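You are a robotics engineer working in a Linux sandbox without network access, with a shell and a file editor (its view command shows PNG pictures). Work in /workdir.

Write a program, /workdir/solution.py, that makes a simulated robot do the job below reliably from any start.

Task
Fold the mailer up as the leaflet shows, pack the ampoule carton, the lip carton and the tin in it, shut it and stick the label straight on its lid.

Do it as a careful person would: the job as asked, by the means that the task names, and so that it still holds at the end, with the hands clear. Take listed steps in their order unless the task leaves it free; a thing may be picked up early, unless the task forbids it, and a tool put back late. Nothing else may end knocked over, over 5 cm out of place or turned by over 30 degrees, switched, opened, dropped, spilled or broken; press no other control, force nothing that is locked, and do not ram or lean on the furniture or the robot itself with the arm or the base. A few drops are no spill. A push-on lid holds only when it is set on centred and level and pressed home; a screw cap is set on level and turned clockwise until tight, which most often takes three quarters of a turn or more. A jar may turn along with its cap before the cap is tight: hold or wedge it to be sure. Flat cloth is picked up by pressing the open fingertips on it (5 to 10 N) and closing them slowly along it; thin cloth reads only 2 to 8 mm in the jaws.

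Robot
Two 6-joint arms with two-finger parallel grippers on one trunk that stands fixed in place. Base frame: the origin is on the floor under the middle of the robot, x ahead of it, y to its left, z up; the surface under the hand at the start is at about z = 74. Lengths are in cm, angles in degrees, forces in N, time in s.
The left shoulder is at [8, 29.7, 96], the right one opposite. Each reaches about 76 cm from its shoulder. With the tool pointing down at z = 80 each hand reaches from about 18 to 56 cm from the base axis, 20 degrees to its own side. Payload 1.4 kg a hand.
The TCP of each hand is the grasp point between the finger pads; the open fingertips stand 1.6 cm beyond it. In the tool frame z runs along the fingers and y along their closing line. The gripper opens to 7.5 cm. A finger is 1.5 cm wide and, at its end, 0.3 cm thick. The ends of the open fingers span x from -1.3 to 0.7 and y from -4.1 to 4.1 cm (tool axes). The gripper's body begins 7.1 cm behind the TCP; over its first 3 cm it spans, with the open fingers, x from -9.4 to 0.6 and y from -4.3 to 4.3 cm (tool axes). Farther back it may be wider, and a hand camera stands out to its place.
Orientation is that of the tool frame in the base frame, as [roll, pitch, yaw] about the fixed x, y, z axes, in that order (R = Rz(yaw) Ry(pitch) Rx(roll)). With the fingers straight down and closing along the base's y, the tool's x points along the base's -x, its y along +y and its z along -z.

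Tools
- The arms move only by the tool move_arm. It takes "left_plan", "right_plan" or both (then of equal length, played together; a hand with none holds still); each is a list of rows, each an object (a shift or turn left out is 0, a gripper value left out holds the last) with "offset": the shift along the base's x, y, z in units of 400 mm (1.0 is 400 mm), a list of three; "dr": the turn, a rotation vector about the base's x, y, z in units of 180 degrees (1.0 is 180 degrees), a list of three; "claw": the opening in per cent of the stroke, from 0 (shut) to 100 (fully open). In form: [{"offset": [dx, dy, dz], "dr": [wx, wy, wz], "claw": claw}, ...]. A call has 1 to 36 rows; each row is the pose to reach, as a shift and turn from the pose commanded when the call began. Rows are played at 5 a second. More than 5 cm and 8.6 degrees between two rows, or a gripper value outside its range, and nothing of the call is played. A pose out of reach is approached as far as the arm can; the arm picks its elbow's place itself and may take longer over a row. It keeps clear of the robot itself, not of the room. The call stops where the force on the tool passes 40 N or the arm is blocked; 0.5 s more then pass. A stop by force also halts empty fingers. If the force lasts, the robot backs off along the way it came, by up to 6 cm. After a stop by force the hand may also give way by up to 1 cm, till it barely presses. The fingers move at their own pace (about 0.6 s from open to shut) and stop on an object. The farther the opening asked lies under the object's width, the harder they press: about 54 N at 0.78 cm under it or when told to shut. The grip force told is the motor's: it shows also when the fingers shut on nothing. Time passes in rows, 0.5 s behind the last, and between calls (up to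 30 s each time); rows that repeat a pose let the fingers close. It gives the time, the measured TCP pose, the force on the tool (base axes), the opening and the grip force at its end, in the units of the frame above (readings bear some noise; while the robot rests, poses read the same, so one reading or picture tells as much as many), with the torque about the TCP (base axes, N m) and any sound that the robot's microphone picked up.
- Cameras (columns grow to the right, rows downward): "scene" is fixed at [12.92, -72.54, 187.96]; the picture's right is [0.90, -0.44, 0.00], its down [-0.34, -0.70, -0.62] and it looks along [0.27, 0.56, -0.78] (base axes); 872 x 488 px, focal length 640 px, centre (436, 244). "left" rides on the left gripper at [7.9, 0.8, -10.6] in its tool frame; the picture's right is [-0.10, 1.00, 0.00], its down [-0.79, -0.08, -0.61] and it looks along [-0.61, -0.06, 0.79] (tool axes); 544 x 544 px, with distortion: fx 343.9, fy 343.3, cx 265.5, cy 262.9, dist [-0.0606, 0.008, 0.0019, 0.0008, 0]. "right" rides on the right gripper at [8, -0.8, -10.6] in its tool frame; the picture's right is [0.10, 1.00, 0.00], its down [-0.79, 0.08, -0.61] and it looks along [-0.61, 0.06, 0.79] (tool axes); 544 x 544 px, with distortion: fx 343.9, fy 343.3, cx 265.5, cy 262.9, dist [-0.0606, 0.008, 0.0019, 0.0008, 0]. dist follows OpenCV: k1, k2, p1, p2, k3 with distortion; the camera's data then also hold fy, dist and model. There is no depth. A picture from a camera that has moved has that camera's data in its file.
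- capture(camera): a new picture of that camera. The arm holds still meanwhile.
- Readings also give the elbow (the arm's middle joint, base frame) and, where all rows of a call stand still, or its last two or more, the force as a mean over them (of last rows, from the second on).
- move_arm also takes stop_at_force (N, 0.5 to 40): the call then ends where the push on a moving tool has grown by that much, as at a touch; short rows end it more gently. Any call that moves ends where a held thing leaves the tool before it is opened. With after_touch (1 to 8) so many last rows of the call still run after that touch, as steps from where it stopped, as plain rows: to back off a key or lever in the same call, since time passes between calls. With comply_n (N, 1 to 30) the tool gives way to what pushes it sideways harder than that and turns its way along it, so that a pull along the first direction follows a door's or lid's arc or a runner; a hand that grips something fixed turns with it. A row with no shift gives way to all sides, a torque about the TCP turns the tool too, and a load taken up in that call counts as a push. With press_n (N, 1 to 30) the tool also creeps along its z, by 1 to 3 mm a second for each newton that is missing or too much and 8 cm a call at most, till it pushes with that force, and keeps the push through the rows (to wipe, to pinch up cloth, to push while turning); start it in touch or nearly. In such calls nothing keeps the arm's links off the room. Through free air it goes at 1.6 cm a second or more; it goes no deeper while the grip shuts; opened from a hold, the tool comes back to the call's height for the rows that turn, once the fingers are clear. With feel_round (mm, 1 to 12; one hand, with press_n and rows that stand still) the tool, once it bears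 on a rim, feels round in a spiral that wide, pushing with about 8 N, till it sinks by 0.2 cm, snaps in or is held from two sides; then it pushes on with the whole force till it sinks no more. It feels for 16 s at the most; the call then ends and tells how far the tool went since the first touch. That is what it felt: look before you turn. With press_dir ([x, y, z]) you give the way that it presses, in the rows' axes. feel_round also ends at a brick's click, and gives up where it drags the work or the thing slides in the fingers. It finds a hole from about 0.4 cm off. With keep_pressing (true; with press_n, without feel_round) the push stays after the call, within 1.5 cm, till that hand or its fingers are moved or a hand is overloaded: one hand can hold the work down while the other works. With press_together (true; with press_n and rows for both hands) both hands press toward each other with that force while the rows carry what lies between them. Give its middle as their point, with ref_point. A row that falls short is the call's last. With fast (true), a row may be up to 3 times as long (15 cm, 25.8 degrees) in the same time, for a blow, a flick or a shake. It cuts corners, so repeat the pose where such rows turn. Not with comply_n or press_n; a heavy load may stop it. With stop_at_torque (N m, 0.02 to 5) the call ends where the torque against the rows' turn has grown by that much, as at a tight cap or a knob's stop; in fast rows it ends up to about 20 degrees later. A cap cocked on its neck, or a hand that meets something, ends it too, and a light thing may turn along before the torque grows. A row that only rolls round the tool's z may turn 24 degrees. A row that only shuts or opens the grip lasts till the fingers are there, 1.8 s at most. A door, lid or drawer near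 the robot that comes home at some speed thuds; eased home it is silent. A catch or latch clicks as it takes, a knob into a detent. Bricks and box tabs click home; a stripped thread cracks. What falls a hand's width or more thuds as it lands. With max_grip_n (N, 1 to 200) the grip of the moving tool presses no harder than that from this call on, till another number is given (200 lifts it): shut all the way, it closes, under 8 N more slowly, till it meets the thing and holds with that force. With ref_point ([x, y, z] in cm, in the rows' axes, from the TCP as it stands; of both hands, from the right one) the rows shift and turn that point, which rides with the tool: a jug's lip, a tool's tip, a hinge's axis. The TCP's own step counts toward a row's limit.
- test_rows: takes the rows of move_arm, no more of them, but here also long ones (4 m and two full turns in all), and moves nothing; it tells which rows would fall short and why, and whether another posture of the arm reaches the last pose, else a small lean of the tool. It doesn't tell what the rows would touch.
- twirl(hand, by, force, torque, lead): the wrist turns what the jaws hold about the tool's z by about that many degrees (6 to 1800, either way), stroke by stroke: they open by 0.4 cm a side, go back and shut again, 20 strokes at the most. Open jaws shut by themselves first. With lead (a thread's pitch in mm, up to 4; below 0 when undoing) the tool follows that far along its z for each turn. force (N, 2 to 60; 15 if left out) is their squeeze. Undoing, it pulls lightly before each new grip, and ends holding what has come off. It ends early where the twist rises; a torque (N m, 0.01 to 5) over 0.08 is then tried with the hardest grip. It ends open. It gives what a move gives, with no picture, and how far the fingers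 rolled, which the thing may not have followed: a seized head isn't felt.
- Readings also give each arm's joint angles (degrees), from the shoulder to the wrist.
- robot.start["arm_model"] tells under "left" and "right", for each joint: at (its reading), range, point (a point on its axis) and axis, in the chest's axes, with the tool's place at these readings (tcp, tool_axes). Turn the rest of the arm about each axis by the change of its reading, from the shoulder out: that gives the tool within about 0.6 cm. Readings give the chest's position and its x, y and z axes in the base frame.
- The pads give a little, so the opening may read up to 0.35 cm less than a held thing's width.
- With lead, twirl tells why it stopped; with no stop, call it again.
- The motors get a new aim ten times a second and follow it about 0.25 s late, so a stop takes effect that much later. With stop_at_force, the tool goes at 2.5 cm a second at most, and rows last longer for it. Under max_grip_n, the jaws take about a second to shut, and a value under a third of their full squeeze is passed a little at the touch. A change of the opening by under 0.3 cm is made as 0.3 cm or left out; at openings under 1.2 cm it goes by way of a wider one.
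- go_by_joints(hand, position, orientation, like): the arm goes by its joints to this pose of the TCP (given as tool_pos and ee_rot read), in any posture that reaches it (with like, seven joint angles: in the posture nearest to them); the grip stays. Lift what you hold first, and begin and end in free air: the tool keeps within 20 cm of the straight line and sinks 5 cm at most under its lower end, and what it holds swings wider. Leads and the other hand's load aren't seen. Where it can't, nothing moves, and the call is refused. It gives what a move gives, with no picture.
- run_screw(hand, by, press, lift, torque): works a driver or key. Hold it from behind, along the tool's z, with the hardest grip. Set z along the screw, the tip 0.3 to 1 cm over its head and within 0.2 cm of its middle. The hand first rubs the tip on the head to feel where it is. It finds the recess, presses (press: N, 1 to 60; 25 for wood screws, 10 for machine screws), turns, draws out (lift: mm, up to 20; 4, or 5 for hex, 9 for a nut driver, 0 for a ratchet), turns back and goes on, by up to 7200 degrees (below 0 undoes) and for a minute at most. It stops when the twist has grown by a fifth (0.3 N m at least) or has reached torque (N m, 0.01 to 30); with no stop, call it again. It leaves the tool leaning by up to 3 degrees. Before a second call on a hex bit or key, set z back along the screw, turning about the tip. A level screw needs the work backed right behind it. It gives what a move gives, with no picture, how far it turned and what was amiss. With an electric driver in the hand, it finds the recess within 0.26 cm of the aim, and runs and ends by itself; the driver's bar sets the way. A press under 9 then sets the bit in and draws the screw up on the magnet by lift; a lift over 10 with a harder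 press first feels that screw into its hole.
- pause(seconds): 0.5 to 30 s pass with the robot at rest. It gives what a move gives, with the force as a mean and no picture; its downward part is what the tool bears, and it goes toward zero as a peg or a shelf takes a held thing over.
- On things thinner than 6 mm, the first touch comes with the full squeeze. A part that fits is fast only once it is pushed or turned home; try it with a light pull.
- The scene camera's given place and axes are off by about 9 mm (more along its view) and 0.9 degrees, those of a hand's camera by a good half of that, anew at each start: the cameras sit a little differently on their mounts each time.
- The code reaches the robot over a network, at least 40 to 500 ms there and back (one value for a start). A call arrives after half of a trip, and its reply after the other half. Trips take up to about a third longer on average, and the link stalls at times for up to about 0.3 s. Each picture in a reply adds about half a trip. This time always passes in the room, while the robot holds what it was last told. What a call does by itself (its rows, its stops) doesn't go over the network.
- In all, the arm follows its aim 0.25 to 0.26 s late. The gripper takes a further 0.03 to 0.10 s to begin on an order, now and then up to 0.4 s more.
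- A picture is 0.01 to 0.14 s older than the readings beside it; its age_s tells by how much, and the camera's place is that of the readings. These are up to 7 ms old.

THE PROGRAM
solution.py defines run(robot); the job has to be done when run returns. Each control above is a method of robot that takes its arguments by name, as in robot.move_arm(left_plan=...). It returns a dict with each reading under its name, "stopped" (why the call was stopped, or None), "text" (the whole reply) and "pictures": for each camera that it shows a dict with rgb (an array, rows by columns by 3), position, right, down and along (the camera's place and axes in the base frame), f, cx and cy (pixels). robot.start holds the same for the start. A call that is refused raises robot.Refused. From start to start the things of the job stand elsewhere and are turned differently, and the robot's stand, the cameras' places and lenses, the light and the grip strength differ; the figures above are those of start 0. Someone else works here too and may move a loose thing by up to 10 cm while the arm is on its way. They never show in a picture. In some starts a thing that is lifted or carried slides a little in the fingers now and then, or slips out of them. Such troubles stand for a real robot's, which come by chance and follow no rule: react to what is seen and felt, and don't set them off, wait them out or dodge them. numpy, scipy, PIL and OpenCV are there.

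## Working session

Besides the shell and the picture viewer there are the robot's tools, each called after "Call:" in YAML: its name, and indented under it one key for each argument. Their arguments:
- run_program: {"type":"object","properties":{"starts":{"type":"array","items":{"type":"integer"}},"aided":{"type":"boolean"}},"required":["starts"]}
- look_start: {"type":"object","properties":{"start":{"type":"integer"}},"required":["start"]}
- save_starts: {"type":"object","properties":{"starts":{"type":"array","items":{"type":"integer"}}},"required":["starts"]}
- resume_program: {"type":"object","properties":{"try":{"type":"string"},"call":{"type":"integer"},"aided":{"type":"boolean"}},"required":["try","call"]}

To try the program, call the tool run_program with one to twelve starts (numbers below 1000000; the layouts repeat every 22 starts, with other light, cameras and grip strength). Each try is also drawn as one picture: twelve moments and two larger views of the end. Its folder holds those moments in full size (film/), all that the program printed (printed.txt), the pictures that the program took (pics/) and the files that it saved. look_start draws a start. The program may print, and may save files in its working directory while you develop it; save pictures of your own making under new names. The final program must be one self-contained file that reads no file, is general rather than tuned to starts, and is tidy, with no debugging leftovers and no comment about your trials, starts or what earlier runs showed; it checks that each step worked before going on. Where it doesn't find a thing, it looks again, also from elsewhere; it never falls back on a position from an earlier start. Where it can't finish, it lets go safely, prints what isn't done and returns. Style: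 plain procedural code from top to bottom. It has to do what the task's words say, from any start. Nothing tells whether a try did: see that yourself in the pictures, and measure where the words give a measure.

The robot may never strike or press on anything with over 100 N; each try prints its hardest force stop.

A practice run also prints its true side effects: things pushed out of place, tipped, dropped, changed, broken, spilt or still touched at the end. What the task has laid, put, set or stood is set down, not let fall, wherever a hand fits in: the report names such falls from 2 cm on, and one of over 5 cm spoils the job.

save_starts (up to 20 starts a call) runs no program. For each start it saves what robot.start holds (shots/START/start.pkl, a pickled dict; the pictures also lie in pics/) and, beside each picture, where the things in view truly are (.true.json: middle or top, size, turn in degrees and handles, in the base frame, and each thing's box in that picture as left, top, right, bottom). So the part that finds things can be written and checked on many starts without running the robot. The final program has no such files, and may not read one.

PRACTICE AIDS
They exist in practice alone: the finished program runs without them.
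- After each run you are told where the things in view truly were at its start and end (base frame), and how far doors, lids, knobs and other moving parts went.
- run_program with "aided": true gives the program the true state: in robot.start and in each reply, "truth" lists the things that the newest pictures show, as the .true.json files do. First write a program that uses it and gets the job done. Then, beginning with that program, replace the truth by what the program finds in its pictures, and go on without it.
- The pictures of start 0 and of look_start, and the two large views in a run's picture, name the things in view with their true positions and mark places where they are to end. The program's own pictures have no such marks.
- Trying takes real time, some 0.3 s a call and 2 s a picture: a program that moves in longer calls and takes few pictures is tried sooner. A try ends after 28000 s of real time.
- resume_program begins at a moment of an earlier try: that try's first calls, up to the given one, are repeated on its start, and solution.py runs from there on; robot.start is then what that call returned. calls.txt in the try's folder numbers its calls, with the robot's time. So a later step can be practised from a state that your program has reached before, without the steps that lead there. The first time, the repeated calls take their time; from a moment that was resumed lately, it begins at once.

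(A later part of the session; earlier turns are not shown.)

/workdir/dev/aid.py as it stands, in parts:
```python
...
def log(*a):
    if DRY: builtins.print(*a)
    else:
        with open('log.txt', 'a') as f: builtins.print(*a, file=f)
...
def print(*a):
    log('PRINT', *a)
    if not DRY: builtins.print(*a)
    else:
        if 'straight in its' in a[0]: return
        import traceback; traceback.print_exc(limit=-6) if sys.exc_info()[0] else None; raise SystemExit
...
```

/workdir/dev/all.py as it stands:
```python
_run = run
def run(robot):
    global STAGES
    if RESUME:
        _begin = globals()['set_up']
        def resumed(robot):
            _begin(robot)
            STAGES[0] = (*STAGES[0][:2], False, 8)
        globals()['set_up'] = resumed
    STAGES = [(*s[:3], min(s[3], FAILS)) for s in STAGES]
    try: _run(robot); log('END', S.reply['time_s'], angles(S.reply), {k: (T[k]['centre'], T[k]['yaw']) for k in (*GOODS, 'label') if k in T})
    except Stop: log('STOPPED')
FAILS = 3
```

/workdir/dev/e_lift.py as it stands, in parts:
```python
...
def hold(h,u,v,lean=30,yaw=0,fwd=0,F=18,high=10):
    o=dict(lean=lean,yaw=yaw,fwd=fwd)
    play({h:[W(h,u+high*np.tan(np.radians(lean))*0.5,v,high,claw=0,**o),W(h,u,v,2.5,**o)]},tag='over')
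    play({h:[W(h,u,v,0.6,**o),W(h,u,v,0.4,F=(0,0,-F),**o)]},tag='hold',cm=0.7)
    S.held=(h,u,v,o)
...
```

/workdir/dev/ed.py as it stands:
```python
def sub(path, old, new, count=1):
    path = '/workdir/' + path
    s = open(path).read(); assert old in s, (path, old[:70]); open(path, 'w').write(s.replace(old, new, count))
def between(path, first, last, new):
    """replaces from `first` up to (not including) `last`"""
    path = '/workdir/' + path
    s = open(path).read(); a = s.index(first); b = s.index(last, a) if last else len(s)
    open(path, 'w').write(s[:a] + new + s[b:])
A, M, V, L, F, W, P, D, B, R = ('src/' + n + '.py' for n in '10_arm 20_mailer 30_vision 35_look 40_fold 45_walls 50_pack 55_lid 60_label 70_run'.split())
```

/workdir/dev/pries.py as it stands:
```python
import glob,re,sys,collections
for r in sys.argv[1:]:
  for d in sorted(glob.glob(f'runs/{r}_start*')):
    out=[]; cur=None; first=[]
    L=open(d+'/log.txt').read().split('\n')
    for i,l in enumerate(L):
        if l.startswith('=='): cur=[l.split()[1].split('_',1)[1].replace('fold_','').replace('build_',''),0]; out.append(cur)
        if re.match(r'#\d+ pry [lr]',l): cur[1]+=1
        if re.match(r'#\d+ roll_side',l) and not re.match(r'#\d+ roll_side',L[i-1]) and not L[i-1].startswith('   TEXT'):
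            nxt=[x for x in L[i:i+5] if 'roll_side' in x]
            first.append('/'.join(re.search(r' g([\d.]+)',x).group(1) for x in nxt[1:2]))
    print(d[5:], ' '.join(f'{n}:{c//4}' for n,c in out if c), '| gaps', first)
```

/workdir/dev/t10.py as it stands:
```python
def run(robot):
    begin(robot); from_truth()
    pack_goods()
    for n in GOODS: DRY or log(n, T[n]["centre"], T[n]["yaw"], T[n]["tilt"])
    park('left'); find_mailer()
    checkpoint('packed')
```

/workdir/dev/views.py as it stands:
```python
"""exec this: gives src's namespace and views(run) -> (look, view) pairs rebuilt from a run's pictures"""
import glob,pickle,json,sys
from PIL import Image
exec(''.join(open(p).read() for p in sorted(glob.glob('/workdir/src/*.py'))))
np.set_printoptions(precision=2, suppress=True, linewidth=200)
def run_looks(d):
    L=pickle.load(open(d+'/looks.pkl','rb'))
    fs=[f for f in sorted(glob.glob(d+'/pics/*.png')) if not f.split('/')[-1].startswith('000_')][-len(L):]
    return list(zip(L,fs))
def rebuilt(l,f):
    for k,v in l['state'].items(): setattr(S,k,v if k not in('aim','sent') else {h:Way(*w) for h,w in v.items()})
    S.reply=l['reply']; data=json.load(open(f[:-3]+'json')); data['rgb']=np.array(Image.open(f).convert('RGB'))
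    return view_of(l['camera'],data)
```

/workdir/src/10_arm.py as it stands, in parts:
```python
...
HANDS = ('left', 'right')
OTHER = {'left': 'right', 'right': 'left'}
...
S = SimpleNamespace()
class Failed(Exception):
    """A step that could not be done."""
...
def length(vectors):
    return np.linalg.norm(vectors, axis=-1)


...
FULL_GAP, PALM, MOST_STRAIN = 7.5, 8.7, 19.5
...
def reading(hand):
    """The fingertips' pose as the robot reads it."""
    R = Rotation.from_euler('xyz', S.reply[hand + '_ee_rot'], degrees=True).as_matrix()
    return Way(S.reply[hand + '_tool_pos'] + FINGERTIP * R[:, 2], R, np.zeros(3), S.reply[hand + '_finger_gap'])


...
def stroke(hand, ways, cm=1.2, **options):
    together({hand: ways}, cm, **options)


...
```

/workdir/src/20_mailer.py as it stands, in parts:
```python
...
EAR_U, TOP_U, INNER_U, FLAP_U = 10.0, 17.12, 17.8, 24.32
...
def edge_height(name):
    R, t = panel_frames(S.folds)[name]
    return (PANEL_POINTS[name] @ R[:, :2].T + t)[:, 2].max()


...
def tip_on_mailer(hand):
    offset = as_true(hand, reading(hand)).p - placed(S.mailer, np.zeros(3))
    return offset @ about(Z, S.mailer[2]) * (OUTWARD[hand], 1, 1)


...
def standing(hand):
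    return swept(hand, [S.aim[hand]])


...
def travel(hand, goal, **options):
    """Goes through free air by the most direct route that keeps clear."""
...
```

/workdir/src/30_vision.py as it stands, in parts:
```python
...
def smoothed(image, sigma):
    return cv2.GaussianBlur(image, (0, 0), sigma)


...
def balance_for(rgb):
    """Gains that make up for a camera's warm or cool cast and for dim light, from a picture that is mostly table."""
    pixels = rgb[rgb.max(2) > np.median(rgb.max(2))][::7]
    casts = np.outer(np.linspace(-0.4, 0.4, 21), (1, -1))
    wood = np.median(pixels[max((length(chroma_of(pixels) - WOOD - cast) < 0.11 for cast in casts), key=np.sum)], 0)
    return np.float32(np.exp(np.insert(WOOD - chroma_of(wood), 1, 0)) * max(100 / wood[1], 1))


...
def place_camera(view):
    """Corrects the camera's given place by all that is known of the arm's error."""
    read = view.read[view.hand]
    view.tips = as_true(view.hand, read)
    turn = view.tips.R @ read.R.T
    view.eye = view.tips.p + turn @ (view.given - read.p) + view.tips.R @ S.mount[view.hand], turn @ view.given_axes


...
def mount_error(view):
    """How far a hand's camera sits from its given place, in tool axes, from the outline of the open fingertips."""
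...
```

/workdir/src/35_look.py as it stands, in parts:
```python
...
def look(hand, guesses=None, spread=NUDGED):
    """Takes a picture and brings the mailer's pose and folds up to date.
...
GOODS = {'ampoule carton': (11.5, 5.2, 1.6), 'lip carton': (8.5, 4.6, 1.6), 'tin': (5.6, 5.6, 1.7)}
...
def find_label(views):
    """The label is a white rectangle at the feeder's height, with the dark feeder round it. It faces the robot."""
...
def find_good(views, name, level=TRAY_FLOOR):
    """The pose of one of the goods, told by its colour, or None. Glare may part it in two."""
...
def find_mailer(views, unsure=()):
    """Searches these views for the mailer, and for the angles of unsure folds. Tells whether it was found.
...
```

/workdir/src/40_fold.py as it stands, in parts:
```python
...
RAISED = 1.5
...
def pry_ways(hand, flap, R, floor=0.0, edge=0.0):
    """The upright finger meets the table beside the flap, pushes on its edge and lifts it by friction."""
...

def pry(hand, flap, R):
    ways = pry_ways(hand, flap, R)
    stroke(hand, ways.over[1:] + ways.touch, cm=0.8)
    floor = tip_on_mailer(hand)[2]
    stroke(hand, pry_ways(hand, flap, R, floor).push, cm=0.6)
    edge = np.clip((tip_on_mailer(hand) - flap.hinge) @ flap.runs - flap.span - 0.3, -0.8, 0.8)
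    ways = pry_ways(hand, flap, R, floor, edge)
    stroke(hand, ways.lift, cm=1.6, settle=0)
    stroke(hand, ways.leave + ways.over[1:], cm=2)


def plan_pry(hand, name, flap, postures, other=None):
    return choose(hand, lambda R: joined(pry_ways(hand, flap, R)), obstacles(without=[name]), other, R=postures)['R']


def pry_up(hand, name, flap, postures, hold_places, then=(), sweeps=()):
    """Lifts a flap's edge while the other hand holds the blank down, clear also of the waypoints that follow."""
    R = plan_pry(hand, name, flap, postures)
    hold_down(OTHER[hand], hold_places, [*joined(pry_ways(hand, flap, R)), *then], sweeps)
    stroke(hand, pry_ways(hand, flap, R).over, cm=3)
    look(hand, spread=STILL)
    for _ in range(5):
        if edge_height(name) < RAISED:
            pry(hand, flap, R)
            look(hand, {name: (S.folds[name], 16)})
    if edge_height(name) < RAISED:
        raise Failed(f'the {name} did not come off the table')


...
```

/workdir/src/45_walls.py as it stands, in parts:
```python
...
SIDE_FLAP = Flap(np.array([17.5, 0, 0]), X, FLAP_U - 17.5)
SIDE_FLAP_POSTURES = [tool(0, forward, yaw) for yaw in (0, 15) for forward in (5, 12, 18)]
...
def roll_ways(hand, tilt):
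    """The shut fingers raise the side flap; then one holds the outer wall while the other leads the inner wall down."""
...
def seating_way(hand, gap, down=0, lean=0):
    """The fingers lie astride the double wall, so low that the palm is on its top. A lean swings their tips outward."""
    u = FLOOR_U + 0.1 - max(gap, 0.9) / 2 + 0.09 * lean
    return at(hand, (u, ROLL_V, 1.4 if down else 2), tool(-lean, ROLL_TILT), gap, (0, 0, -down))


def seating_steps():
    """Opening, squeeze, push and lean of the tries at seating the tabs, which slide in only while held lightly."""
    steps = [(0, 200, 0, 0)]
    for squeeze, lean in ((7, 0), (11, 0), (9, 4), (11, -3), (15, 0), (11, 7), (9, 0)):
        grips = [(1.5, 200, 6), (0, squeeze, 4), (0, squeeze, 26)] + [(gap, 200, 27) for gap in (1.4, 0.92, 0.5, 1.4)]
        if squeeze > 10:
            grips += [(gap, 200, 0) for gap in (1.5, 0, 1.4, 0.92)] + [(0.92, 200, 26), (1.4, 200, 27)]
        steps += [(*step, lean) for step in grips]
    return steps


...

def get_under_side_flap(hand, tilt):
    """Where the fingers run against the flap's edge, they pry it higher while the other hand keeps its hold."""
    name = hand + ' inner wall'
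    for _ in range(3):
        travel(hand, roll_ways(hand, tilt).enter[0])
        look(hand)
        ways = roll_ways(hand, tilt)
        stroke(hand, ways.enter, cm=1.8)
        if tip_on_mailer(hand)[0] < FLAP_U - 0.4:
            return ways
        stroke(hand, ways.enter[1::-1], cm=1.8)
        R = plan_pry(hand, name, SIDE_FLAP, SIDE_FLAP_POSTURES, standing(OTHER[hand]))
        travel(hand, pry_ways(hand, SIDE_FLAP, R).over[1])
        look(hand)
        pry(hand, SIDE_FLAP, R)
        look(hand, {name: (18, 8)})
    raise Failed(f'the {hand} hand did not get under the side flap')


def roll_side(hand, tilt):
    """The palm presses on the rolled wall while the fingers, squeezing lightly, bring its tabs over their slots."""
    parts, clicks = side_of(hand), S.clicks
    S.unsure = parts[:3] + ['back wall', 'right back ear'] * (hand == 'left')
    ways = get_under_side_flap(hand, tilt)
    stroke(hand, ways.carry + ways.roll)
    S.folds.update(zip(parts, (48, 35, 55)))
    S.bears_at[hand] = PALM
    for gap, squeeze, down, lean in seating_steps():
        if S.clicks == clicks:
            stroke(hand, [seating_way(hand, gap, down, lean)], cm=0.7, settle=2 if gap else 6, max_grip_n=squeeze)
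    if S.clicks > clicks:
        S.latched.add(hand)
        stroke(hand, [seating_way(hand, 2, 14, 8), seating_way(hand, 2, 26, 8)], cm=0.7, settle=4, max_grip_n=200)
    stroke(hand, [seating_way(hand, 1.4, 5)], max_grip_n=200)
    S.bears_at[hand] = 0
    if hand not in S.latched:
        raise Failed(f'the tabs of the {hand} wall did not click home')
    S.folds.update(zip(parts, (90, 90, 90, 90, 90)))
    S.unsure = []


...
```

```bash
cd /workdir && grep -A4 -E '^#(341|428|570) get_under' runs/087_start124/log.txt | cut -c1-150; sed -i "s/l.split()\[1\].split('_',1)\[1\]/l.split()[1].split('_',1)[-1]/" dev/pries.py; python3 dev/pries.py 080 086 087 2>&1 | cut -c1-150; sed -n 1,340p src/10_arm.py | grep -n -E '^def |STIFF|GIVE' | head -60
```

```text
#341 get_under_side_flap l tip 22.1 3.3 0.5 err -0.2 0.1 -0.2 F 2 3 0 g0.0 | 38.0,-12.9,-101 t0 bw:88 liw:-2 lwT:2 rbe:90 rfe:92
#342 roll_side l tip 9.9 3.3 1.8 err 0.2 0.1 -0.2 F -4 4 -4 g1.51 | 38.0,-12.9,-101 t0 lbe:96 lfe:93 lwT:2 rbe:90 rfe:92
#343 roll_side l tip 10.0 3.3 1.9 err 0.1 0.1 -0.1 F -3 3 -0 g0.2 | 38.0,-12.9,-101 t0 lbe:90 lfe:91 lwT:2 rbe:90 rfe:92
#344 roll_side l tip 9.9 3.1 1.0 err 0.3 -0.1 -0.4 F 1 -1 8 g1.51 | 38.0,-12.9,-101 t0 bw:88 lbe:89 lfe:87 lwT:2 rbe:90 rfe:92
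#345 roll_side l tip 9.9 3.3 1.2 err -0.0 0.1 -0.2 F -0 1 -1 g0.27 | 38.0,-12.8,-101 t0 bw:88 lbe:89 lfe:90 lwT:2 rbe:90 rfe:92
--
#428 get_under_side_flap l tip 22.2 3.0 0.8 err -0.1 -0.2 0.2 F -0 -2 4 g0.0 | 38.4,-12.4,-100 t0 bw:89 lwT:3 rbe:91 rfe:92
#429 roll_side l tip 9.8 3.3 2.3 err 0.1 0.1 0.3 F -4 2 -3 g1.51 | 38.4,-12.4,-100 t0 lbe:96 lfe:75 lwT:3 rbe:91 rfe:92
#430 roll_side l tip 10.2 3.3 2.3 err 0.2 0.1 0.3 F -4 3 0 g0.2 | 38.4,-12.3,-100 t0 lbe:89 lfe:75 lwT:3 rbe:91 rfe:92
#431 roll_side l tip 10.4 3.0 1.3 err 0.7 -0.2 -0.1 F -0 -0 7 g1.48 | 38.3,-12.4,-99 t0 lbe:89 lfe:69 lwT:3 rbe:92 rfe:92
#432 roll_side l tip 10.3 3.2 1.5 err 0.3 -0.0 0.1 F -4 4 1 g0.27 | 38.1,-12.3,-99 t0 lbe:87 lfe:78 lwT:3 rbe:92 rfe:92
--
#570 get_under_side_flap l tip 23.2 3.3 0.1 err 0.8 0.1 -0.5 F 5 2 3 g0.0 | 37.8,-12.3,-101 t0 bw:87 liw:9 lwT:6 rbe:88 rfe:88
   TEXT stopped in row 32 (left hand): the held thing left the tool; the commanded pose is now the measured one [] [-1.1, 0.5, -0.5] [-0.2, -0.4, 0.2]
#572 roll_side l tip 9.1 4.8 3.9 err -0.6 1.6 1.9 F -3 2 2 g1.34 | 37.9,-12.5,-101 t0 lbe:90 lfe:90 liw:102 low:90 lwT:71 rbe:89 rfe:88
#573 roll_side l tip 9.4 4.9 3.9 err -0.6 1.7 1.9 F -4 5 1 g0.85 | 37.9,-12.5,-101 t0 lbe:90 lfe:90 liw:111 low:90 lwT:69 rbe:89 rfe:88
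#574 roll_side l tip 9.3 3.6 1.9 err -0.4 0.4 0.5 F 2 1 11 g1.53 | 37.9,-12.5,-101 t0 lbe:91 lfe:91 liw:107 low:90 lwT:69 rbe:89 rfe:88
080_start10 back_ear_right:1 back_ear_left:1 left_wall:1 right_wall:1 | gaps ['1.6', '1.68']
080_start12 back_ear_right:1 back_ear_left:1 left_wall:1 right_wall:1 | gaps ['1.72', '1.8']
080_start16 back_ear_right:1 back_ear_left:1 left_wall:1 right_wall:2 | gaps ['1.68', '1.73']
080_start18 back_ear_right:1 back_ear_left:1 left_wall:1 right_wall:1 | gaps ['1.79', '1.75']
080_start19 back_ear_right:1 back_ear_left:1 left_wall:1 right_wall:1 | gaps ['1.38', '1.86']
080_start2 back_ear_right:1 back_ear_left:2 left_wall:1 right_wall:1 | gaps ['1.6', '1.76']
080_start20 back_ear_right:2 back_ear_left:1 left_wall:1 right_wall:2 | gaps ['1.7', '1.73']
080_start3 back_ear_right:1 back_ear_left:1 left_wall:1 right_wall:1 | gaps ['1.6', '1.74']
080_start4 back_ear_right:1 back_ear_left:1 left_wall:1 right_wall:1 | gaps ['1.77', '1.7']
080_start6 back_ear_right:1 back_ear_left:1 left_wall:2 right_wall:2 | gaps ['1.71', '1.74']
080_start8 back_ear_right:2 back_ear_left:1 left_wall:1 right_wall:1 | gaps ['1.44']
080_start9 back_ear_right:2 back_ear_left:1 left_wall:2 right_wall:2 | gaps ['1.78', '1.63']
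086_start112 back_ear_right:1 back_ear_left:1 left_wall:1 right_wall:1 | gaps ['0.21', '0.84', '1.12']
086_start113 back_ear_right:1 back_ear_left:1 left_wall:1 right_wall:1 | gaps ['0.84', '0.22', '0.87']
086_start114 back_ear_right:2 back_ear_left:1 left_wall:1 right_wall:1 | gaps ['0.84', '1.57', '0.87']
086_start115 back_ear_right:1 back_ear_left:1 left_wall:1 right_wall:1 | gaps ['0.92', '1.53', '0.9', '0.21', '0.85']
086_start116 back_ear_right:1 back_ear_left:1 left_wall:1 right_wall:1 | gaps ['1.28', '0.86']
086_start117 back_ear_right:2 back_ear_left:2 left_wall:1 right_wall:1 | gaps ['0.85', '0.86', '1.55']
086_start118 back_ear_right:2 back_ear_left:1 left_wall:1 right_wall:1 | gaps ['0.86']
086_start119 back_ear_right:1 back_ear_left:1 left_wall:1 right_wall:2 | gaps ['0.85', '0.85']
086_start120 back_ear_right:2 back_ear_left:1 left_wall:2 right_wall:2 | gaps ['0.87', '1.46']
086_start121 back_ear_right:2 back_ear_left:1 left_wall:1 right_wall:4 | gaps ['1.17', '1.15']
086_start122 back_ear_right:2 back_ear_left:1 left_wall:2 right_wall:2 | gaps ['0.86', '0.86']
086_start123 back_ear_right:2 back_ear_left:2 left_wall:1 right_wall:2 | gaps ['1.33', '1.45']
087_start124 back_ear_right:1 back_ear_left:1 left_wall:1 left_wall:1 right_wall:1 | gaps ['0.2', '0.2', '0.87']
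087_start125 back_ear_right:1 back_ear_left:1 left_wall:1 right_wall:2 | gaps ['1.4', '1.51']
087_start126 back_ear_right:1 back_ear_left:1 left_wall:2 right_wall:2 | gaps ['0.87', '1.32']
087_start127 back_ear_right:1 back_ear_left:2 left_wall:1 right_wall:1 | gaps ['0.85', '0.88']
087_start128 back_ear_right:1 back_ear_left:1 left_wall:1 right_wall:1 | gaps ['0.86', '0.86']
087_start129 back_ear_right:2 back_ear_left:1 left_wall:2 right_wall:5 right_wall:3 | gaps ['1.39', '1.29']
087_start130 back_ear_right:2 back_ear_left:1 left_wall:1 right_wall:1 | gaps ['0.87', '1.4']
087_start131 back_ear_right:3 back_ear_left:1 left_wall:1 right_wall:1 | gaps ['0.87', '0.87']
087_start132 back_ear_right:2 back_ear_left:1 left_wall:1 right_wall:1 | gaps ['0.86', '0.86']
087_start133  | gaps []
087_start134 back_ear_right:1 back_ear_left:2 left_wall:1 right_wall:1 | gaps ['1.28', '0.84']
087_start135 back_ear_right:1 back_ear_left:1 left_wall:1 right_wall:1 | gaps ['0.85', '0.85']
32:def about(axis, degrees):
36:def turn_between(a, b):
41:def turned(vector):
45:def cos_sin(degrees):
49:def wrap(degrees, period=360):
53:def length(vectors):
60:STIFFNESS = np.array([80, 80, 80, 10, 10, 10.0])
69:def row_of_balls(link, first, last, radius, count):
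102:def shoulder(hand):
106:def joints_for(hand, p, R):
123:def link_frames(hand, q, error):
138:def tip_poses(hand, q, error=NO_ERROR):
143:def joints_of(hand, ways, error=NO_ERROR):
148:def as_true(hand, way):
154:def as_read(hand, way):
159:def yielding(hand, q):
165:    return np.degrees(levers / STIFFNESS[:, None])
168:def loaded_joints(hand, ways):
182:def limit_margin(q):
186:def arm_balls(hand, q, gaps, error):
199:def between(a, b, share):
204:def steps_between(a, b, cm, degrees):
209:def filled(plans, cm, degrees):
221:def reading(hand):
227:def felt(hand):
233:def stay(hand):
238:def commands(hand, ways):
252:def row_for(origin, way):
258:def shortfalls():
265:def cut_short(last, row, cm, degrees):
272:def move(plans, cm=3.5, degrees=7, settle=1, carrying=False, **options):
313:def together(plans, cm=1.2, **options):
318:def stroke(hand, ways, cm=1.2, **options):
322:def grip(hand, gap, force=200, wait=0):
326:def true_up(hand):
334:def forget_load(hand):
339:def shifted(way, shift):
```

```bash
cd /workdir && python3 - <<'EOF'
import sys; sys.path.insert(0,'dev')
from ed import *
sub(F, '''def pry(hand, flap, R):
    ways = pry_ways(hand, flap, R)
    stroke(hand, ways.over[1:] + ways.touch, cm=0.8)
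    floor = tip_on_mailer(hand)[2]
''', '''def pry(hand, flap, R, misses):
    """After each miss the finger bears down a little more, so as not to ride up on the flap."""
    ways = pry_ways(hand, flap, R)
    stroke(hand, ways.over[1:] + ways.touch, cm=0.8)
    floor = tip_on_mailer(hand)[2] - 0.12 * misses
''')
sub(F, '''    for _ in range(5):
        if edge_height(name) < RAISED:
            pry(hand, flap, R)
''', '''    for misses in range(5):
        if edge_height(name) < RAISED:
            pry(hand, flap, R, misses)
''')
between(W, 'def get_under_side_flap', 'def roll_side', '''def get_under_side_flap(hand, tilt):
    """Where the flap's edge lies too low for the fingers, they pry it higher while the other hand keeps its hold."""
    name = hand + ' inner wall'
    for misses in range(5):
        if edge_height(name) > 0.6 * RAISED:
            travel(hand, roll_ways(hand, tilt).enter[0])
            look(hand)
            ways = roll_ways(hand, tilt)
            stroke(hand, ways.enter, cm=1.8)
            if tip_on_mailer(hand)[0] < FLAP_U - 0.4:
                return ways
            stroke(hand, ways.enter[1::-1], cm=1.8)
        R = plan_pry(hand, name, SIDE_FLAP, SIDE_FLAP_POSTURES, standing(OTHER[hand]))
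        travel(hand, pry_ways(hand, SIDE_FLAP, R).over[1])
        look(hand)
        pry(hand, SIDE_FLAP, R, misses)
        look(hand, {name: (18, 8, 0)})
    raise Failed(f'the {hand} hand did not get under the side flap')


''')
EOF
grep -n -A3 '^def between' dev/ed.py; grep -n -B3 -A22 'def roll_side' src/45_walls.py; grep -n -A8 'def edge_height' src/*.py
```

```text
4:def between(path, first, last, new):
5-    """replaces from `first` up to (not including) `last`"""
6-    path = '/workdir/' + path
7-    s = open(path).read(); a = s.index(first); b = s.index(last, a) if last else len(s)
118-    raise Failed(f'the {hand} hand did not get under the side flap')
119-
120-
121:def roll_side(hand, tilt):
122-    """The palm presses on the rolled wall while the fingers, squeezing lightly, bring its tabs over their slots."""
123-    parts, clicks = side_of(hand), S.clicks
124-    S.unsure = parts[:3] + ['back wall', 'right back ear'] * (hand == 'left')
125-    ways = get_under_side_flap(hand, tilt)
126-    stroke(hand, ways.carry + ways.roll)
127-    S.folds.update(zip(parts, (48, 35, 55)))
128-    S.bears_at[hand] = PALM
129-    for gap, squeeze, down, lean in seating_steps():
130-        if S.clicks == clicks:
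131-            stroke(hand, [seating_way(hand, gap, down, lean)], cm=0.7, settle=2 if gap else 6, max_grip_n=squeeze)
132-    if S.clicks > clicks:
133-        S.latched.add(hand)
134-        stroke(hand, [seating_way(hand, 2, 14, 8), seating_way(hand, 2, 26, 8)], cm=0.7, settle=4, max_grip_n=200)
135-    stroke(hand, [seating_way(hand, 1.4, 5)], max_grip_n=200)
136-    S.bears_at[hand] = 0
137-    if hand not in S.latched:
138-        raise Failed(f'the tabs of the {hand} wall did not click home')
139-    S.folds.update(zip(parts, (90, 90, 90, 90, 90)))
140-    S.unsure = []
141-
142-
143-def build_left_wall():
src/20_mailer.py:87:def edge_height(name):
src/20_mailer.py-88-    R, t = panel_frames(S.folds)[name]
src/20_mailer.py-89-    return (PANEL_POINTS[name] @ R[:, :2].T + t)[:, 2].max()
src/20_mailer.py-90-
src/20_mailer.py-91-
src/20_mailer.py-92-def tool(lean=0, forward=0, yaw=0, spin=0):
src/20_mailer.py-93-    """Tool axes on the mailer. At zero the fingers point down and close along u, with the camera in front.
src/20_mailer.py-94-
src/20_mailer.py-95-    The hand leans out to its own side and the fingers point forward; a spin of 90 puts the camera outside.
```

```bash
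cd /workdir && python3 - <<'EOF'
import sys; sys.path.insert(0,'dev')
from ed import *
sub(W, '''    S.folds.update(zip(parts, (48, 35, 55)))
    S.bears_at[hand] = PALM
    for gap''', '''    S.bears_at[hand] = PALM
    stroke(hand, [seating_way(hand, 0)], cm=0.7, settle=6, max_grip_n=200)
    if reading(hand).gap < 0.35:
        raise Failed(f'the {hand} side flap did not come up')
    S.folds.update(zip(parts, (48, 35, 55)))
    for gap''')
sub(W, "    steps = [(0, 200, 0, 0)]\n", "    steps = []\n")
EOF
cat > dev/t_cast.py <<'EOF'
exec(open('/workdir/dev/views.py').read())
import os
seen = {}
for d in sorted(glob.glob('runs/*_start*')):
    k = int(d.split('start')[1])
    if os.path.exists(d + '/pics/004_right.png') and os.path.exists(d + '/pics/003_left.png'): seen[k] = d
worst = 0; G = []
for k, d in sorted(seen.items()):
    for f in ('003_left', '004_right'):
        raw = cv2.imread(f'{d}/pics/{f}.png')[..., ::-1].astype(np.float32)
        base = balance_for(smoothed(raw, 1.2) + 2); G.append(base)
        errs = []
        for t, o, g in ((0.25, 0, 1), (-0.25, 0, 1), (0.15, 0.04, 0.6), (-0.2, -0.04, 0.6)):
            gain = np.exp([t + o, 0, -t + o]) * g
            b = balance_for(smoothed(np.float32(np.clip(raw * gain, 0, 255)), 1.2) + 2) * gain
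            errs.append(abs(np.log(b / b[1]) - np.log(base / base[1])).max())
        if max(errs) > 0.04 or abs(np.log(base)).max() > 0.09: print(k, f, np.log(base), np.array(errs))
print(np.log(G).std(0), np.log(G).mean(0))
EOF
python3 dev/t_cast.py
cat > dev/t_survey.py <<'EOF'
exec(open('/workdir/dev/views.py').read())
for d in sys.argv[1:]:
    L = run_looks(d)[:6]
    views = []; bal = {}; cast = dict.fromkeys(HANDS, np.zeros(2))
    for l, f in L:
        l['state']['balance'] = bal; l['state']['cast'] = cast
        views.append(rebuilt(l, f))
    S.mount = dict.fromkeys(HANDS, np.zeros(3))
    for hand in HANDS:
        errors = [e for e in [mount_error(v) for v in views if v.hand == hand] if e is not None]
        S.mount[hand] = np.median(errors, 0) if errors else S.mount[hand]
    shares = []; _l = learn
    def learn(fit):
        ok = _l(fit); shares.append('%s%.2f/%.2f' % (fit.view.hand[0], fit.share, fit.stray)); return ok
    ok = find_mailer(views); learn = _l
    for v in views: place_camera(v)
    T = L[-1][0]['truth']; lab = find_label([v for v in views if v.hand == 'right'])
    goods = {n: find_good(views, n) for n in GOODS}
    print(d[5:], ok, (S.mailer[:2] - T['mailer']['centre'][:2]).round(1), ' '.join(shares), 'label', lab and (S.places['label'][:2] - T['label']['centre'][:2]).round(1),
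          [None if p is None else float(length(p[:2] - T[n]['centre'][:2]).round(1)) for n, p in goods.items()], flush=True)
EOF
ls runs/087_start1{33,27,30,29}/ | head -3; (python3 dev/t_survey.py runs/087_start1{33,27,30} & python3 dev/t_survey.py runs/086_start11{5,2} runs/085_start110 & python3 dev/t_survey.py runs/085_start10{3,9} runs/087_start125; wait) 2>&1 | tail -20; nproc
```

```text
1 003_left [0.16 0.18 0.16] [0.01 0.   0.01 0.  ]
110 004_right [ 0.06  0.   -0.1 ] [0.01 0.   0.01 0.01]
115 003_left [-0.1  0.   0.1] [0.01 0.02 0.02 0.01]
129 004_right [ 0.05  0.   -0.09] [0.01 0.   0.01 0.01]
130 004_right [ 0.12  0.07 -0.02] [0.01 0.01 0.01 0.01]
133 004_right [ 0.21  0.   -0.15] [0.   0.   0.   0.01]
[0.04 0.02 0.04] [ 0.01  0.   -0.03]
runs/087_start127/:
calls.txt
cp_020_fold_front_wall.pkl
086_start115 True [-0.2  0.2] l0.70/0.02 l0.72/0.01 r0.83/0.01 r0.65/0.01 l0.76/0.00 r0.79/0.01 label False [0.6, 0.1, 0.7]
085_start103 True [-0.2 -0.1] r0.70/0.01 r0.71/0.01 l0.78/0.01 l0.83/0.02 r0.72/0.01 l0.85/0.03 label [-0.1 -0.2] [0.3, 0.3, 0.6]
087_start133 True [-0.3 -0. ] r0.71/0.02 r0.68/0.01 l0.76/0.02 l0.76/0.01 r0.69/0.01 l0.79/0.01 label False [0.6, 0.6, 0.5]
087_start127 True [-0.3  0.1] r0.78/0.01 l0.77/0.01 l0.69/0.03 r0.75/0.00 r0.82/0.01 l0.82/0.01 label False [0.5, 0.8, 0.4]
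085_start109 True [-0.4  0.1] r0.80/0.01 r0.66/0.02 l0.82/0.02 l0.72/0.01 l0.70/0.01 r0.76/0.01 label [-0.5  0.2] [0.6, 1.2, 0.4]
086_start112 True [-0.5  0.1] l0.76/0.01 r0.84/0.01 r0.75/0.01 l0.75/0.03 r0.72/0.01 l0.74/0.05 label [-0.6  0.2] [0.7, 0.5, 0.6]
085_start110 True [-0.1 -0.4] l0.70/0.01 l0.67/0.01 r0.79/0.01 l0.65/0.01 r0.77/0.01 r0.72/0.02 label [-0.1 -0.2] [0.8, 1.7, 1.0]
087_start130 True [-0.   0.2] l0.73/0.01 r0.79/0.00 r0.67/0.01 l0.76/0.01 l0.83/0.02 r0.62/0.01 label [0.2 0.2] [0.2, 0.2, 0.2]
087_start125 True [-0.  -0.2] l0.74/0.05 r0.70/0.01 r0.75/0.01 l0.82/0.02 r0.74/0.01 l0.83/0.04 label [-0.1 -0.2] [0.3, 0.3, 0.6]
2
```

```bash
cd /workdir && sed 's/\[:6\]/[:10]/' dev/t_survey.py > /tmp/t10.py && (python3 /tmp/t10.py runs/087_start133 & python3 /tmp/t10.py runs/086_start115 runs/087_start127; wait); dev/mk dev/all.py -d 14 7 3 2>&1 | tail -12; python3 dev/wrap.py
```

```text
087_start133 True [-0.4 -0.3] r0.71/0.02 r0.68/0.01 l0.76/0.02 l0.76/0.01 r0.69/0.01 l0.29/0.52 l0.73/0.02 r0.81/0.01 l0.80/0.01 r0.83/0.00 label [-0.5 -0.2] [0.2, 0.8, 0.7]
086_start115 True [0.2 0.1] l0.69/0.02 l0.69/0.01 r0.85/0.01 r0.65/0.01 l0.75/0.00 r0.79/0.01 r0.79/0.01 l0.81/0.01 l0.34/0.40 r0.82/0.01 label [0.5 0.4] [0.4, 0.2, 0.8]
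087_start127 True [-0.1  0.2] r0.78/0.00 l0.76/0.01 l0.69/0.03 r0.74/0.00 r0.83/0.01 r0.82/0.01 r0.87/0.01 l0.76/0.01 l0.83/0.01 l0.20/0.70 label [-0.  -0.1] [0.2, 0.8, 0.4]
  room far [ 36.88  -4.55 -90.78] -> [ 37.5  -1.5 -90. ] unfit 0.0 (1 s)
  room far [ 37.5  -1.5 -90. ] -> [ 37.5  -1.5 -90. ] unfit 0.0 (0 s)
> slide_box [ 37.5  -1.5 -90. ] (array([  36.5,   -6. , -100. ]),)
  room unfit_for_left_wall [ 37.5  -1.5 -90. ] -> [  36.5   -6.  -100. ] unfit 0.0 (1 s)
PRINT Trying again, as the left side flap did not come up.Traceback (most recent call last):
  File "/workdir/solution.py", line 1902, in build_left_wall
    roll_side('left', tilt)
    ~~~~~~~~~^^^^^^^^^^^^^^
  File "/workdir/solution.py", line 1874, in roll_side
    raise Failed(f'the {hand} side flap did not come up')
Failed: the left side flap did not come up
```

```bash
cd /workdir && ls && ls src dev old | head -80 && wc -l src/*.py && cat dev/mk && cat dev/aid.py | head -150
```

```text
dev
old
pics
runs
shots
solution.py
src
start0
v
dev:
aid.py
all.py
base.py
box.py
cast.py
coll.py
coll0.py
e2.py
e3.py
e_lift.py
ed.py
exp.py
faults.py
goods_check.py
jumps.py
kin.py
lay.py
lg
lidmap.py
mk
p1.py
p2.py
p3.py
p4.py
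pic.py
pries.py
probe2.py
probes.py
pry.py
reach.py
rollmap.py
rollmap2.py
s1.py
seat.py
sheet.py
side.py
t1.py
t10.py
t11.py
t2.py
t3.py
t4.py
t5.py
t6.py
t7.py
t8.py
t9.py
t_cast.py
t_dr.py
t_faults.py
t_feeder.py
t_fw.py
t_fw2.py
t_fw3.py
t_lab.py
t_lab2.py
t_lid.py
t_ls.py
t_ls2.py
t_ls3.py
t_map.py
t_survey.py
truthlook.py
views.py
vis.py
wrap.py

old:
base.py
coll.py
coll0.py
e2.py
e3.py
e_lift.py
exp.py
kin.py
probes.py
sheet.py
src_ctx10a
   340 src/10_arm.py
   268 src/20_mailer.py
   277 src/30_vision.py
   296 src/35_look.py
   369 src/40_fold.py
    97 src/42_slide.py
    97 src/44_ears.py
   202 src/45_walls.py
   147 src/50_pack.py
   131 src/55_lid.py
   174 src/60_label.py
    86 src/70_run.py
  2484 total
#!/usr/bin/env python3
"""mk TEST [-r cp.pkl] [-d starts...] [-u]: builds solution.py from src + dev aids, and dry-runs it"""
import sys,glob,base64,subprocess,os
os.chdir('/workdir'); a=sys.argv[1:]
parts=sorted(glob.glob('src/*.py'))+['dev/aid.py']+[a[0]]
s=''.join(open(p).read() for p in parts)
if '-r' in a:
    import pickle,re
    cps={}
    for f in a[a.index('-r')+1:]:
        if not f.endswith('.pkl'): break
        name=f.split('/')[-1][3:-4]; t=float(re.search('== '+name+' t=([0-9.]+)',open(os.path.dirname(f)+'/log.txt').read())[1])
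        cps[t]=base64.b64encode(open(f,'rb').read()); print(f.split('/')[-2],name,t)
    s+='RESUME = %r\n'%cps
s+='''if DRY:
    run(Dry(int(sys.argv[1]))); builtins.print('dry ok', S.reply['time_s'], 's', S.robot.n, 'calls', len(S.robot.looks), 'looks')
'''
open('solution.py','w').write(s); compile(s,'solution.py','exec')
if '-d' in a:
    for k in a[a.index('-d')+1:]:
        if not k.isdigit(): break
        r=subprocess.run(['python3','solution.py',k]+(['-v'] if '-v' in a else []),capture_output=True,text=True)
        print('--- start',k); print('\n'.join(l for l in r.stdout.split('\n') if l and ' cap ' not in l and 'CHECKP' not in l)+r.stderr[-1200:])


# ================================================================ development aids
import builtins, pickle, json, base64, sys, time
np.set_printoptions(precision=2, suppress=True, linewidth=200)
T = {}; QS = []
DRY = __name__ == '__main__'
def log(*a):
    if DRY: builtins.print(*a)
    else:
        with open('log.txt', 'a') as f: builtins.print(*a, file=f)
def note(r):
    for t in r.get('truth') or []: T[t['name']] = t
def short(n): return ''.join(w[0] if w not in ('wing', 'top') else w[0].upper() for w in n.split())
def angles(r):
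    d = {t['name'].replace('mailer ', ''): t for t in r.get('truth') or []}
    m = d.get('mailer')
    return (f"{m['centre'][0]},{m['centre'][1]},{m['yaw']:.0f} t{m.get('tilt')} " if m else '') + ' '.join(short(n) + ':%.0f' % t['now'] for n, t in sorted(d.items()) if 'now' in t and abs(t['now']) > 1.5)
class Spy:
    def __init__(self, robot): self.r = robot; self.start = robot.start; self.n = 0; self.Refused = robot.Refused; self.looks = []
    def move_arm(self, **kw):
        r = self.r.move_arm(**kw); self.n += 1; note(r)
        extra = [l for l in r['text'].split('\n') if l and not l.startswith(('left_', 'right_', 'left joints allow', 'right joints allow', 'time_s', 'chest', 'truth', 'stops so'))]
        if extra or r['stopped']: log('   TEXT', (r['stopped'] or '')[:170], [e[:150] for e in extra if not e.startswith('stopped')], r['left_ft_force'], r['right_ft_force'])
        return r
    def capture(self, camera):
        r = self.r.capture(camera=camera); self.n += 1; note(r)
        if VERBOSE: log(f'#{self.n + BASE} cap {camera[0]}', angles(r))
        self.looks.append(dict(call=self.n + BASE, camera=camera, truth=dict(T), fresh=[t['name'] for t in r.get('truth') or []], state=state(('room', 'clutter')), reply={k: v for k, v in S.reply.items() if k not in ('pictures', 'truth')}))
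        if not DRY: pickle.dump(self.looks, open('looks.pkl', 'wb'))
        return r
    def __getattr__(self, k): return getattr(self.r, k)
def state(skip=()): return pickle.loads(pickle.dumps({k: (v if k not in ('aim', 'sent') else {h: tuple(w) for h, w in v.items()}) for k, v in vars(S).items() if k not in ('robot', 'reply', 'views', 'held', 'taken_along', *skip)} | {'held': {h: tuple(w) for h, w in S.held.items()}}))
def checkpoint(name):
    log(f'== {name} t={S.reply["time_s"]}')
    if not DRY: pickle.dump((S.robot.n + BASE, state(), T), open(f'cp_{name}.pkl', 'wb'))
def why(arm, cloud, other):
    c = arm.centres[:arm.real]; d, i = cloud.query(c); d = d - arm.radii; r, b = np.unravel_index(d.argmin(), d.shape)
    loc = (cloud.data[i[r, b]] - placed(S.mailer, np.zeros(3))) @ about(Z, S.mailer[2])
    out = 'cloud %.1f ball %d row %d/%d at %s' % (d.min(), b, r, arm.real, loc.round(0))
    out += ' table %.1f' % (c[..., 2] - TABLE - arm.radii)[:, :len(ARM_BALLS)].min()
    out += ' beam %.1f' % (np.hypot(np.maximum(arm.centres[:, 5:, 0] - BEAM[0], 0), np.maximum(arm.centres[:, 5:, 2] - BEAM[1], 0)) - arm.radii[5:]).min()
    if other is not None: out += ' arm %.1f' % min((length(arm.centres[:, :, None] - o[None, None]) - arm.radii[:, None] - other.radii).min() for o in other.centres)
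    return out
_move, _choose = move, choose
def move(plans, *a, **k):
    ok = _move(plans, *a, **k)
    f = sys._getframe(1); names = []
    while f and len(names) < 2:
        if f.f_code.co_name not in ('stroke', 'grip', 'together'): names.append(f'{f.f_code.co_name}:{f.f_lineno}')
        f = f.f_back
    if VERBOSE and not DRY and (VERBOSE > 1 or not names[0].startswith(('travel', 'let_go')) or not ok):
        B = about(Z, S.mailer[2])
        for h, w in list(plans.items())[:1 if names[0].startswith(('lead_round', 'pinch_fold')) else 2]:
            f1 = lambda v: ' '.join('%.1f' % x for x in v)
            log(f'#{S.robot.n + BASE} {names[0].split(":")[0]} {h[0]} tip {f1(tip_on_mailer(h))} err {f1((as_true(h, reading(h)).p - w[-1].p) @ B * (OUTWARD[h], 1, 1))} F {" ".join("%.0f" % x for x in np.array(S.reply[h + "_ft_force"]) @ B * (OUTWARD[h], 1, 1))} g{S.reply[h + "_finger_gap"]} |', angles(S.reply))
    return ok
def choose(hand, make, cloud, other, **choices):
    t = time.time(); c = _choose(hand, make, cloud, other, **choices); ways = make(**c); arm = swept(hand, ways)
    cost = trouble(hand, ways, cloud, other)
    if cost > 3 or (DRY and '-v' in sys.argv):
        log('  choose', sys._getframe(1).f_code.co_name, hand[0], {k: (v if np.ndim(v) < 2 else [i for i, x in enumerate(choices[k]) if x is v][0]) for k, v in c.items()},
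            'cost %.1f margin %.0f q3 %.0f strain %.0f room %.1f (%.1fs)' % (cost, limit_margin(arm.q), arm.q[:, 2].min(), arm.strain, room_for(arm, cloud, other).min(), time.time() - t), why(arm, cloud, other) if room_for(arm, cloud, other).min() < 1 else '')
    return c
_stroke = stroke
def stroke(hand, ways, *a, **k):
    if sys._getframe(1).f_code.co_name == 'travel':
        arm = swept(hand, [S.aim[hand]._replace(push=np.zeros(3)), *ways]); room = room_for(arm, obstacles(), standing(OTHER[hand])).min()
        if room < 1: log('  TRAVEL', hand, sys._getframe(2).f_code.co_name, 'room %.1f margin %.0f' % (room, limit_margin(arm.q)), why(arm, obstacles(), standing(OTHER[hand])))
    return _stroke(hand, ways, *a, **k)
def pose_of(t): return np.array([t['centre'][0], t['centre'][1], t['yaw']])
def true_folds(): return {**({'front wall': 0} if DRY else {}), **{n[7:].replace('lid wing', 'wing'): t['now'] for n, t in T.items() if 'now' in t and n.startswith('mailer ')}}
_learn = learn
def learn(fit):
    ok = _learn(fit); tf = true_folds(); st = dict(zip(NAMES[1:], fit.state[9:]))
    line = '   fit %s %s sh %.2f st %.2f n%d cam %.1f %.1f' % (fit.view.hand[0], 'ok' if ok else 'BAD', fit.share, fit.stray, len(fit.view.edges), length(fit.state[:3]), length(fit.state[3:6]))
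    line += ' M %.1f %.1f %.0f' % tuple(fit.state[6:9])
    if 'mailer' in T: d = fit.state[6:9] - pose_of(T['mailer']); line += ' (d %.1f %.1f %.1f)' % (d[0], d[1], wrap(d[2]))
    line += ''.join(' %s:%.0f%s' % (short(n), st[n], '/%.0f' % tf[n] if n in tf else '') for n in st if n in fit.guessed or abs(st[n] - tf.get(n, st[n])) > 12)
    if VERBOSE or not ok: log(line)
    return ok
_sighting, _find_label, _in_hand, _plan_taking, _plan_laying, _taking = sighting, find_label, label_in_hand, plan_taking, plan_laying, label_taking_ways
def sighting(views, name):
    r = _sighting(views, name); t = T.get(name)
    log('   sight', name, len(views), r, (pose_of(t), t['centre'][2]) if t else '', 'in %.1f' % inside_by(name, r[0]) if r else ''); return r
def find_label(views):
    r = _find_label(views); log('   label', r, S.places.get('label'), pose_of(T['label']) if 'label' in T else ''); return r
def label_in_hand(view, hold):
    r = _in_hand(view, hold); log('   in hand', hold, r and np.array(r), T.get('label')); return r
def plan_taking(*a):
    r = _plan_taking(*a); hand = r[0]; ways = taking_ways(hand, *a, *r[1:])
    log('  plan', a[0], r, 'take %.1f' % trouble(hand, ways, obstacles(without=['clutter']), None), 'lay', np.array(_plan_laying(hand, a[0], r[1]))); return r
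_drag, _make_room = drag, make_room
def drag(target):
    log('  drag', S.mailer, '->', target, 'room', np.array([blank_room(p) for p in np.linspace(S.mailer, target, 5)])); return _drag(target)
_plan_drag = plan_drag
def plan_drag(pair, target):
    t = time.process_time(); r = _plan_drag(pair, target); log('    plan', pair[:, :2].ravel(), target, '%.1f' % r[0], [list(p.values()) for p in r[2].values()], '%.0f s' % (time.process_time() - t)); return r
def make_room(unfit, *later, strokes=()):
    t = time.process_time(); m = S.mailer; _make_room(unfit, *later, strokes=strokes)
    if strokes: log('  room', unfit.__name__, m, '->', S.mailer, 'unfit %.1f (%.0f s)' % (unfit(S.mailer), time.process_time() - t))
class Dry:
    Refused = RuntimeError
    def __init__(self, start):
        self.start = pickle.load(open(f'/workdir/shots/{start}/start.pkl', 'rb')); self.time = 0; self.pics = 0
        self.start['truth'] = sum((json.load(open(f'/workdir/shots/{start}/pics/000_{c}.true.json'))['things'] for c in ('scene', 'left', 'right')), [])
        self.s = {k: v for k, v in self.start.items() if k != 'truth'}; self.s['text'] = ''
    def move_arm(self, **kw):
        for h in HANDS:
            for r in kw.get(h + '_plan', [])[-1:]:
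                self.s[h + '_tool_pos'] = np.array(self.s[h + '_tool_pos']) + 40 * np.array(r['offset'])
                self.s[h + '_ee_rot'] = Rotation.from_matrix(turned(180 * np.array(r['dr'])) @ Rotation.from_euler('xyz', self.s[h + '_ee_rot'], degrees=True).as_matrix()).as_euler('xyz', degrees=True)
                self.s[h + '_finger_gap'] = r['claw'] * 0.075; n = len(kw[h + '_plan'])
        self.s['time_s'] = round(self.s['time_s'] + 0.8 + 0.2 * n, 1)
        return dict(self.s)
    def capture(self, camera): return dict(self.s)
def begin(robot):
    global BASE
    _set_up(robot); S.robot = Spy(robot); note(robot.start); S.done = []
    if RESUME:
        BASE, st, t = pickle.loads(base64.b64decode(RESUME[min(RESUME, key=lambda t: abs(t - robot.start['time_s']))])); T.update(t)
        for k, v in st.items(): setattr(S, k, v if k not in ('aim', 'sent') else {h: Way(*w) for h, w in v.items()})
        S.held = {h: Hold(*w) if len(w) == 4 else w for h, w in S.held.items()}; S.views = []
        if not DRY: note(robot.start)
        else:
            for h, w in S.sent.items(): robot.s.update({h + '_tool_pos': w.p - FINGERTIP * w.R[:, 2], h + '_ee_rot': Rotation.from_matrix(w.R).as_euler('xyz', degrees=True)})
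_set_up, set_up = set_up, begin
def print(*a):
    log('PRINT', *a)
    if not DRY: builtins.print(*a)
    else:
        if 'straight in its' in a[0]: return
        import traceback; traceback.print_exc(limit=-6) if sys.exc_info()[0] else None; raise SystemExit
def tracked(f):
    def g(*a, **k):
        name = '_'.join([f.__name__] + [x for x in a if isinstance(x, str)]).replace(' ', '_')
        if DRY and ('-v' in sys.argv or 'slide' in name or 'front_ear_right' in name): log('>', name, S.mailer, a if 'slide' in name else '')
        if not DRY and sys._getframe(1).f_code.co_name.endswith('_next'): checkpoint('%03d_%s' % (S.robot.n + BASE, name))
        if name == STOP: raise Stop
        return f(*a, **k)
    return g
class Stop(Exception): pass
STOP = None
for n in 'fold_front_wall fold_front_ear lift_side_flap fold_back_ear build_left_wall build_right_wall slide_box take_good lay_good fold_lid_flaps shut_lid take_label lay_label press_label lay_straight'.split(): globals()[n] = tracked(globals()[n])
if DRY:
    def look(hand, guesses=None, spread=None):
        S.robot.looks.append(0); S.folds.update({n: a[0 if n in LID_PARTS else -1] for n, a in (guesses or {}).items()}); return SimpleNamespace(colours={'white': 0}) if S.label_laid else 'look'
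    def picture(hand): S.robot.looks.append(0)
    def find_mailer(views, unsure=()): return True
    def tip_on_mailer(hand): return (S.aim[hand].p - placed(S.mailer, np.zeros(3))) @ about(Z, S.mailer[2]) * (OUTWARD[hand], 1, 1)
```

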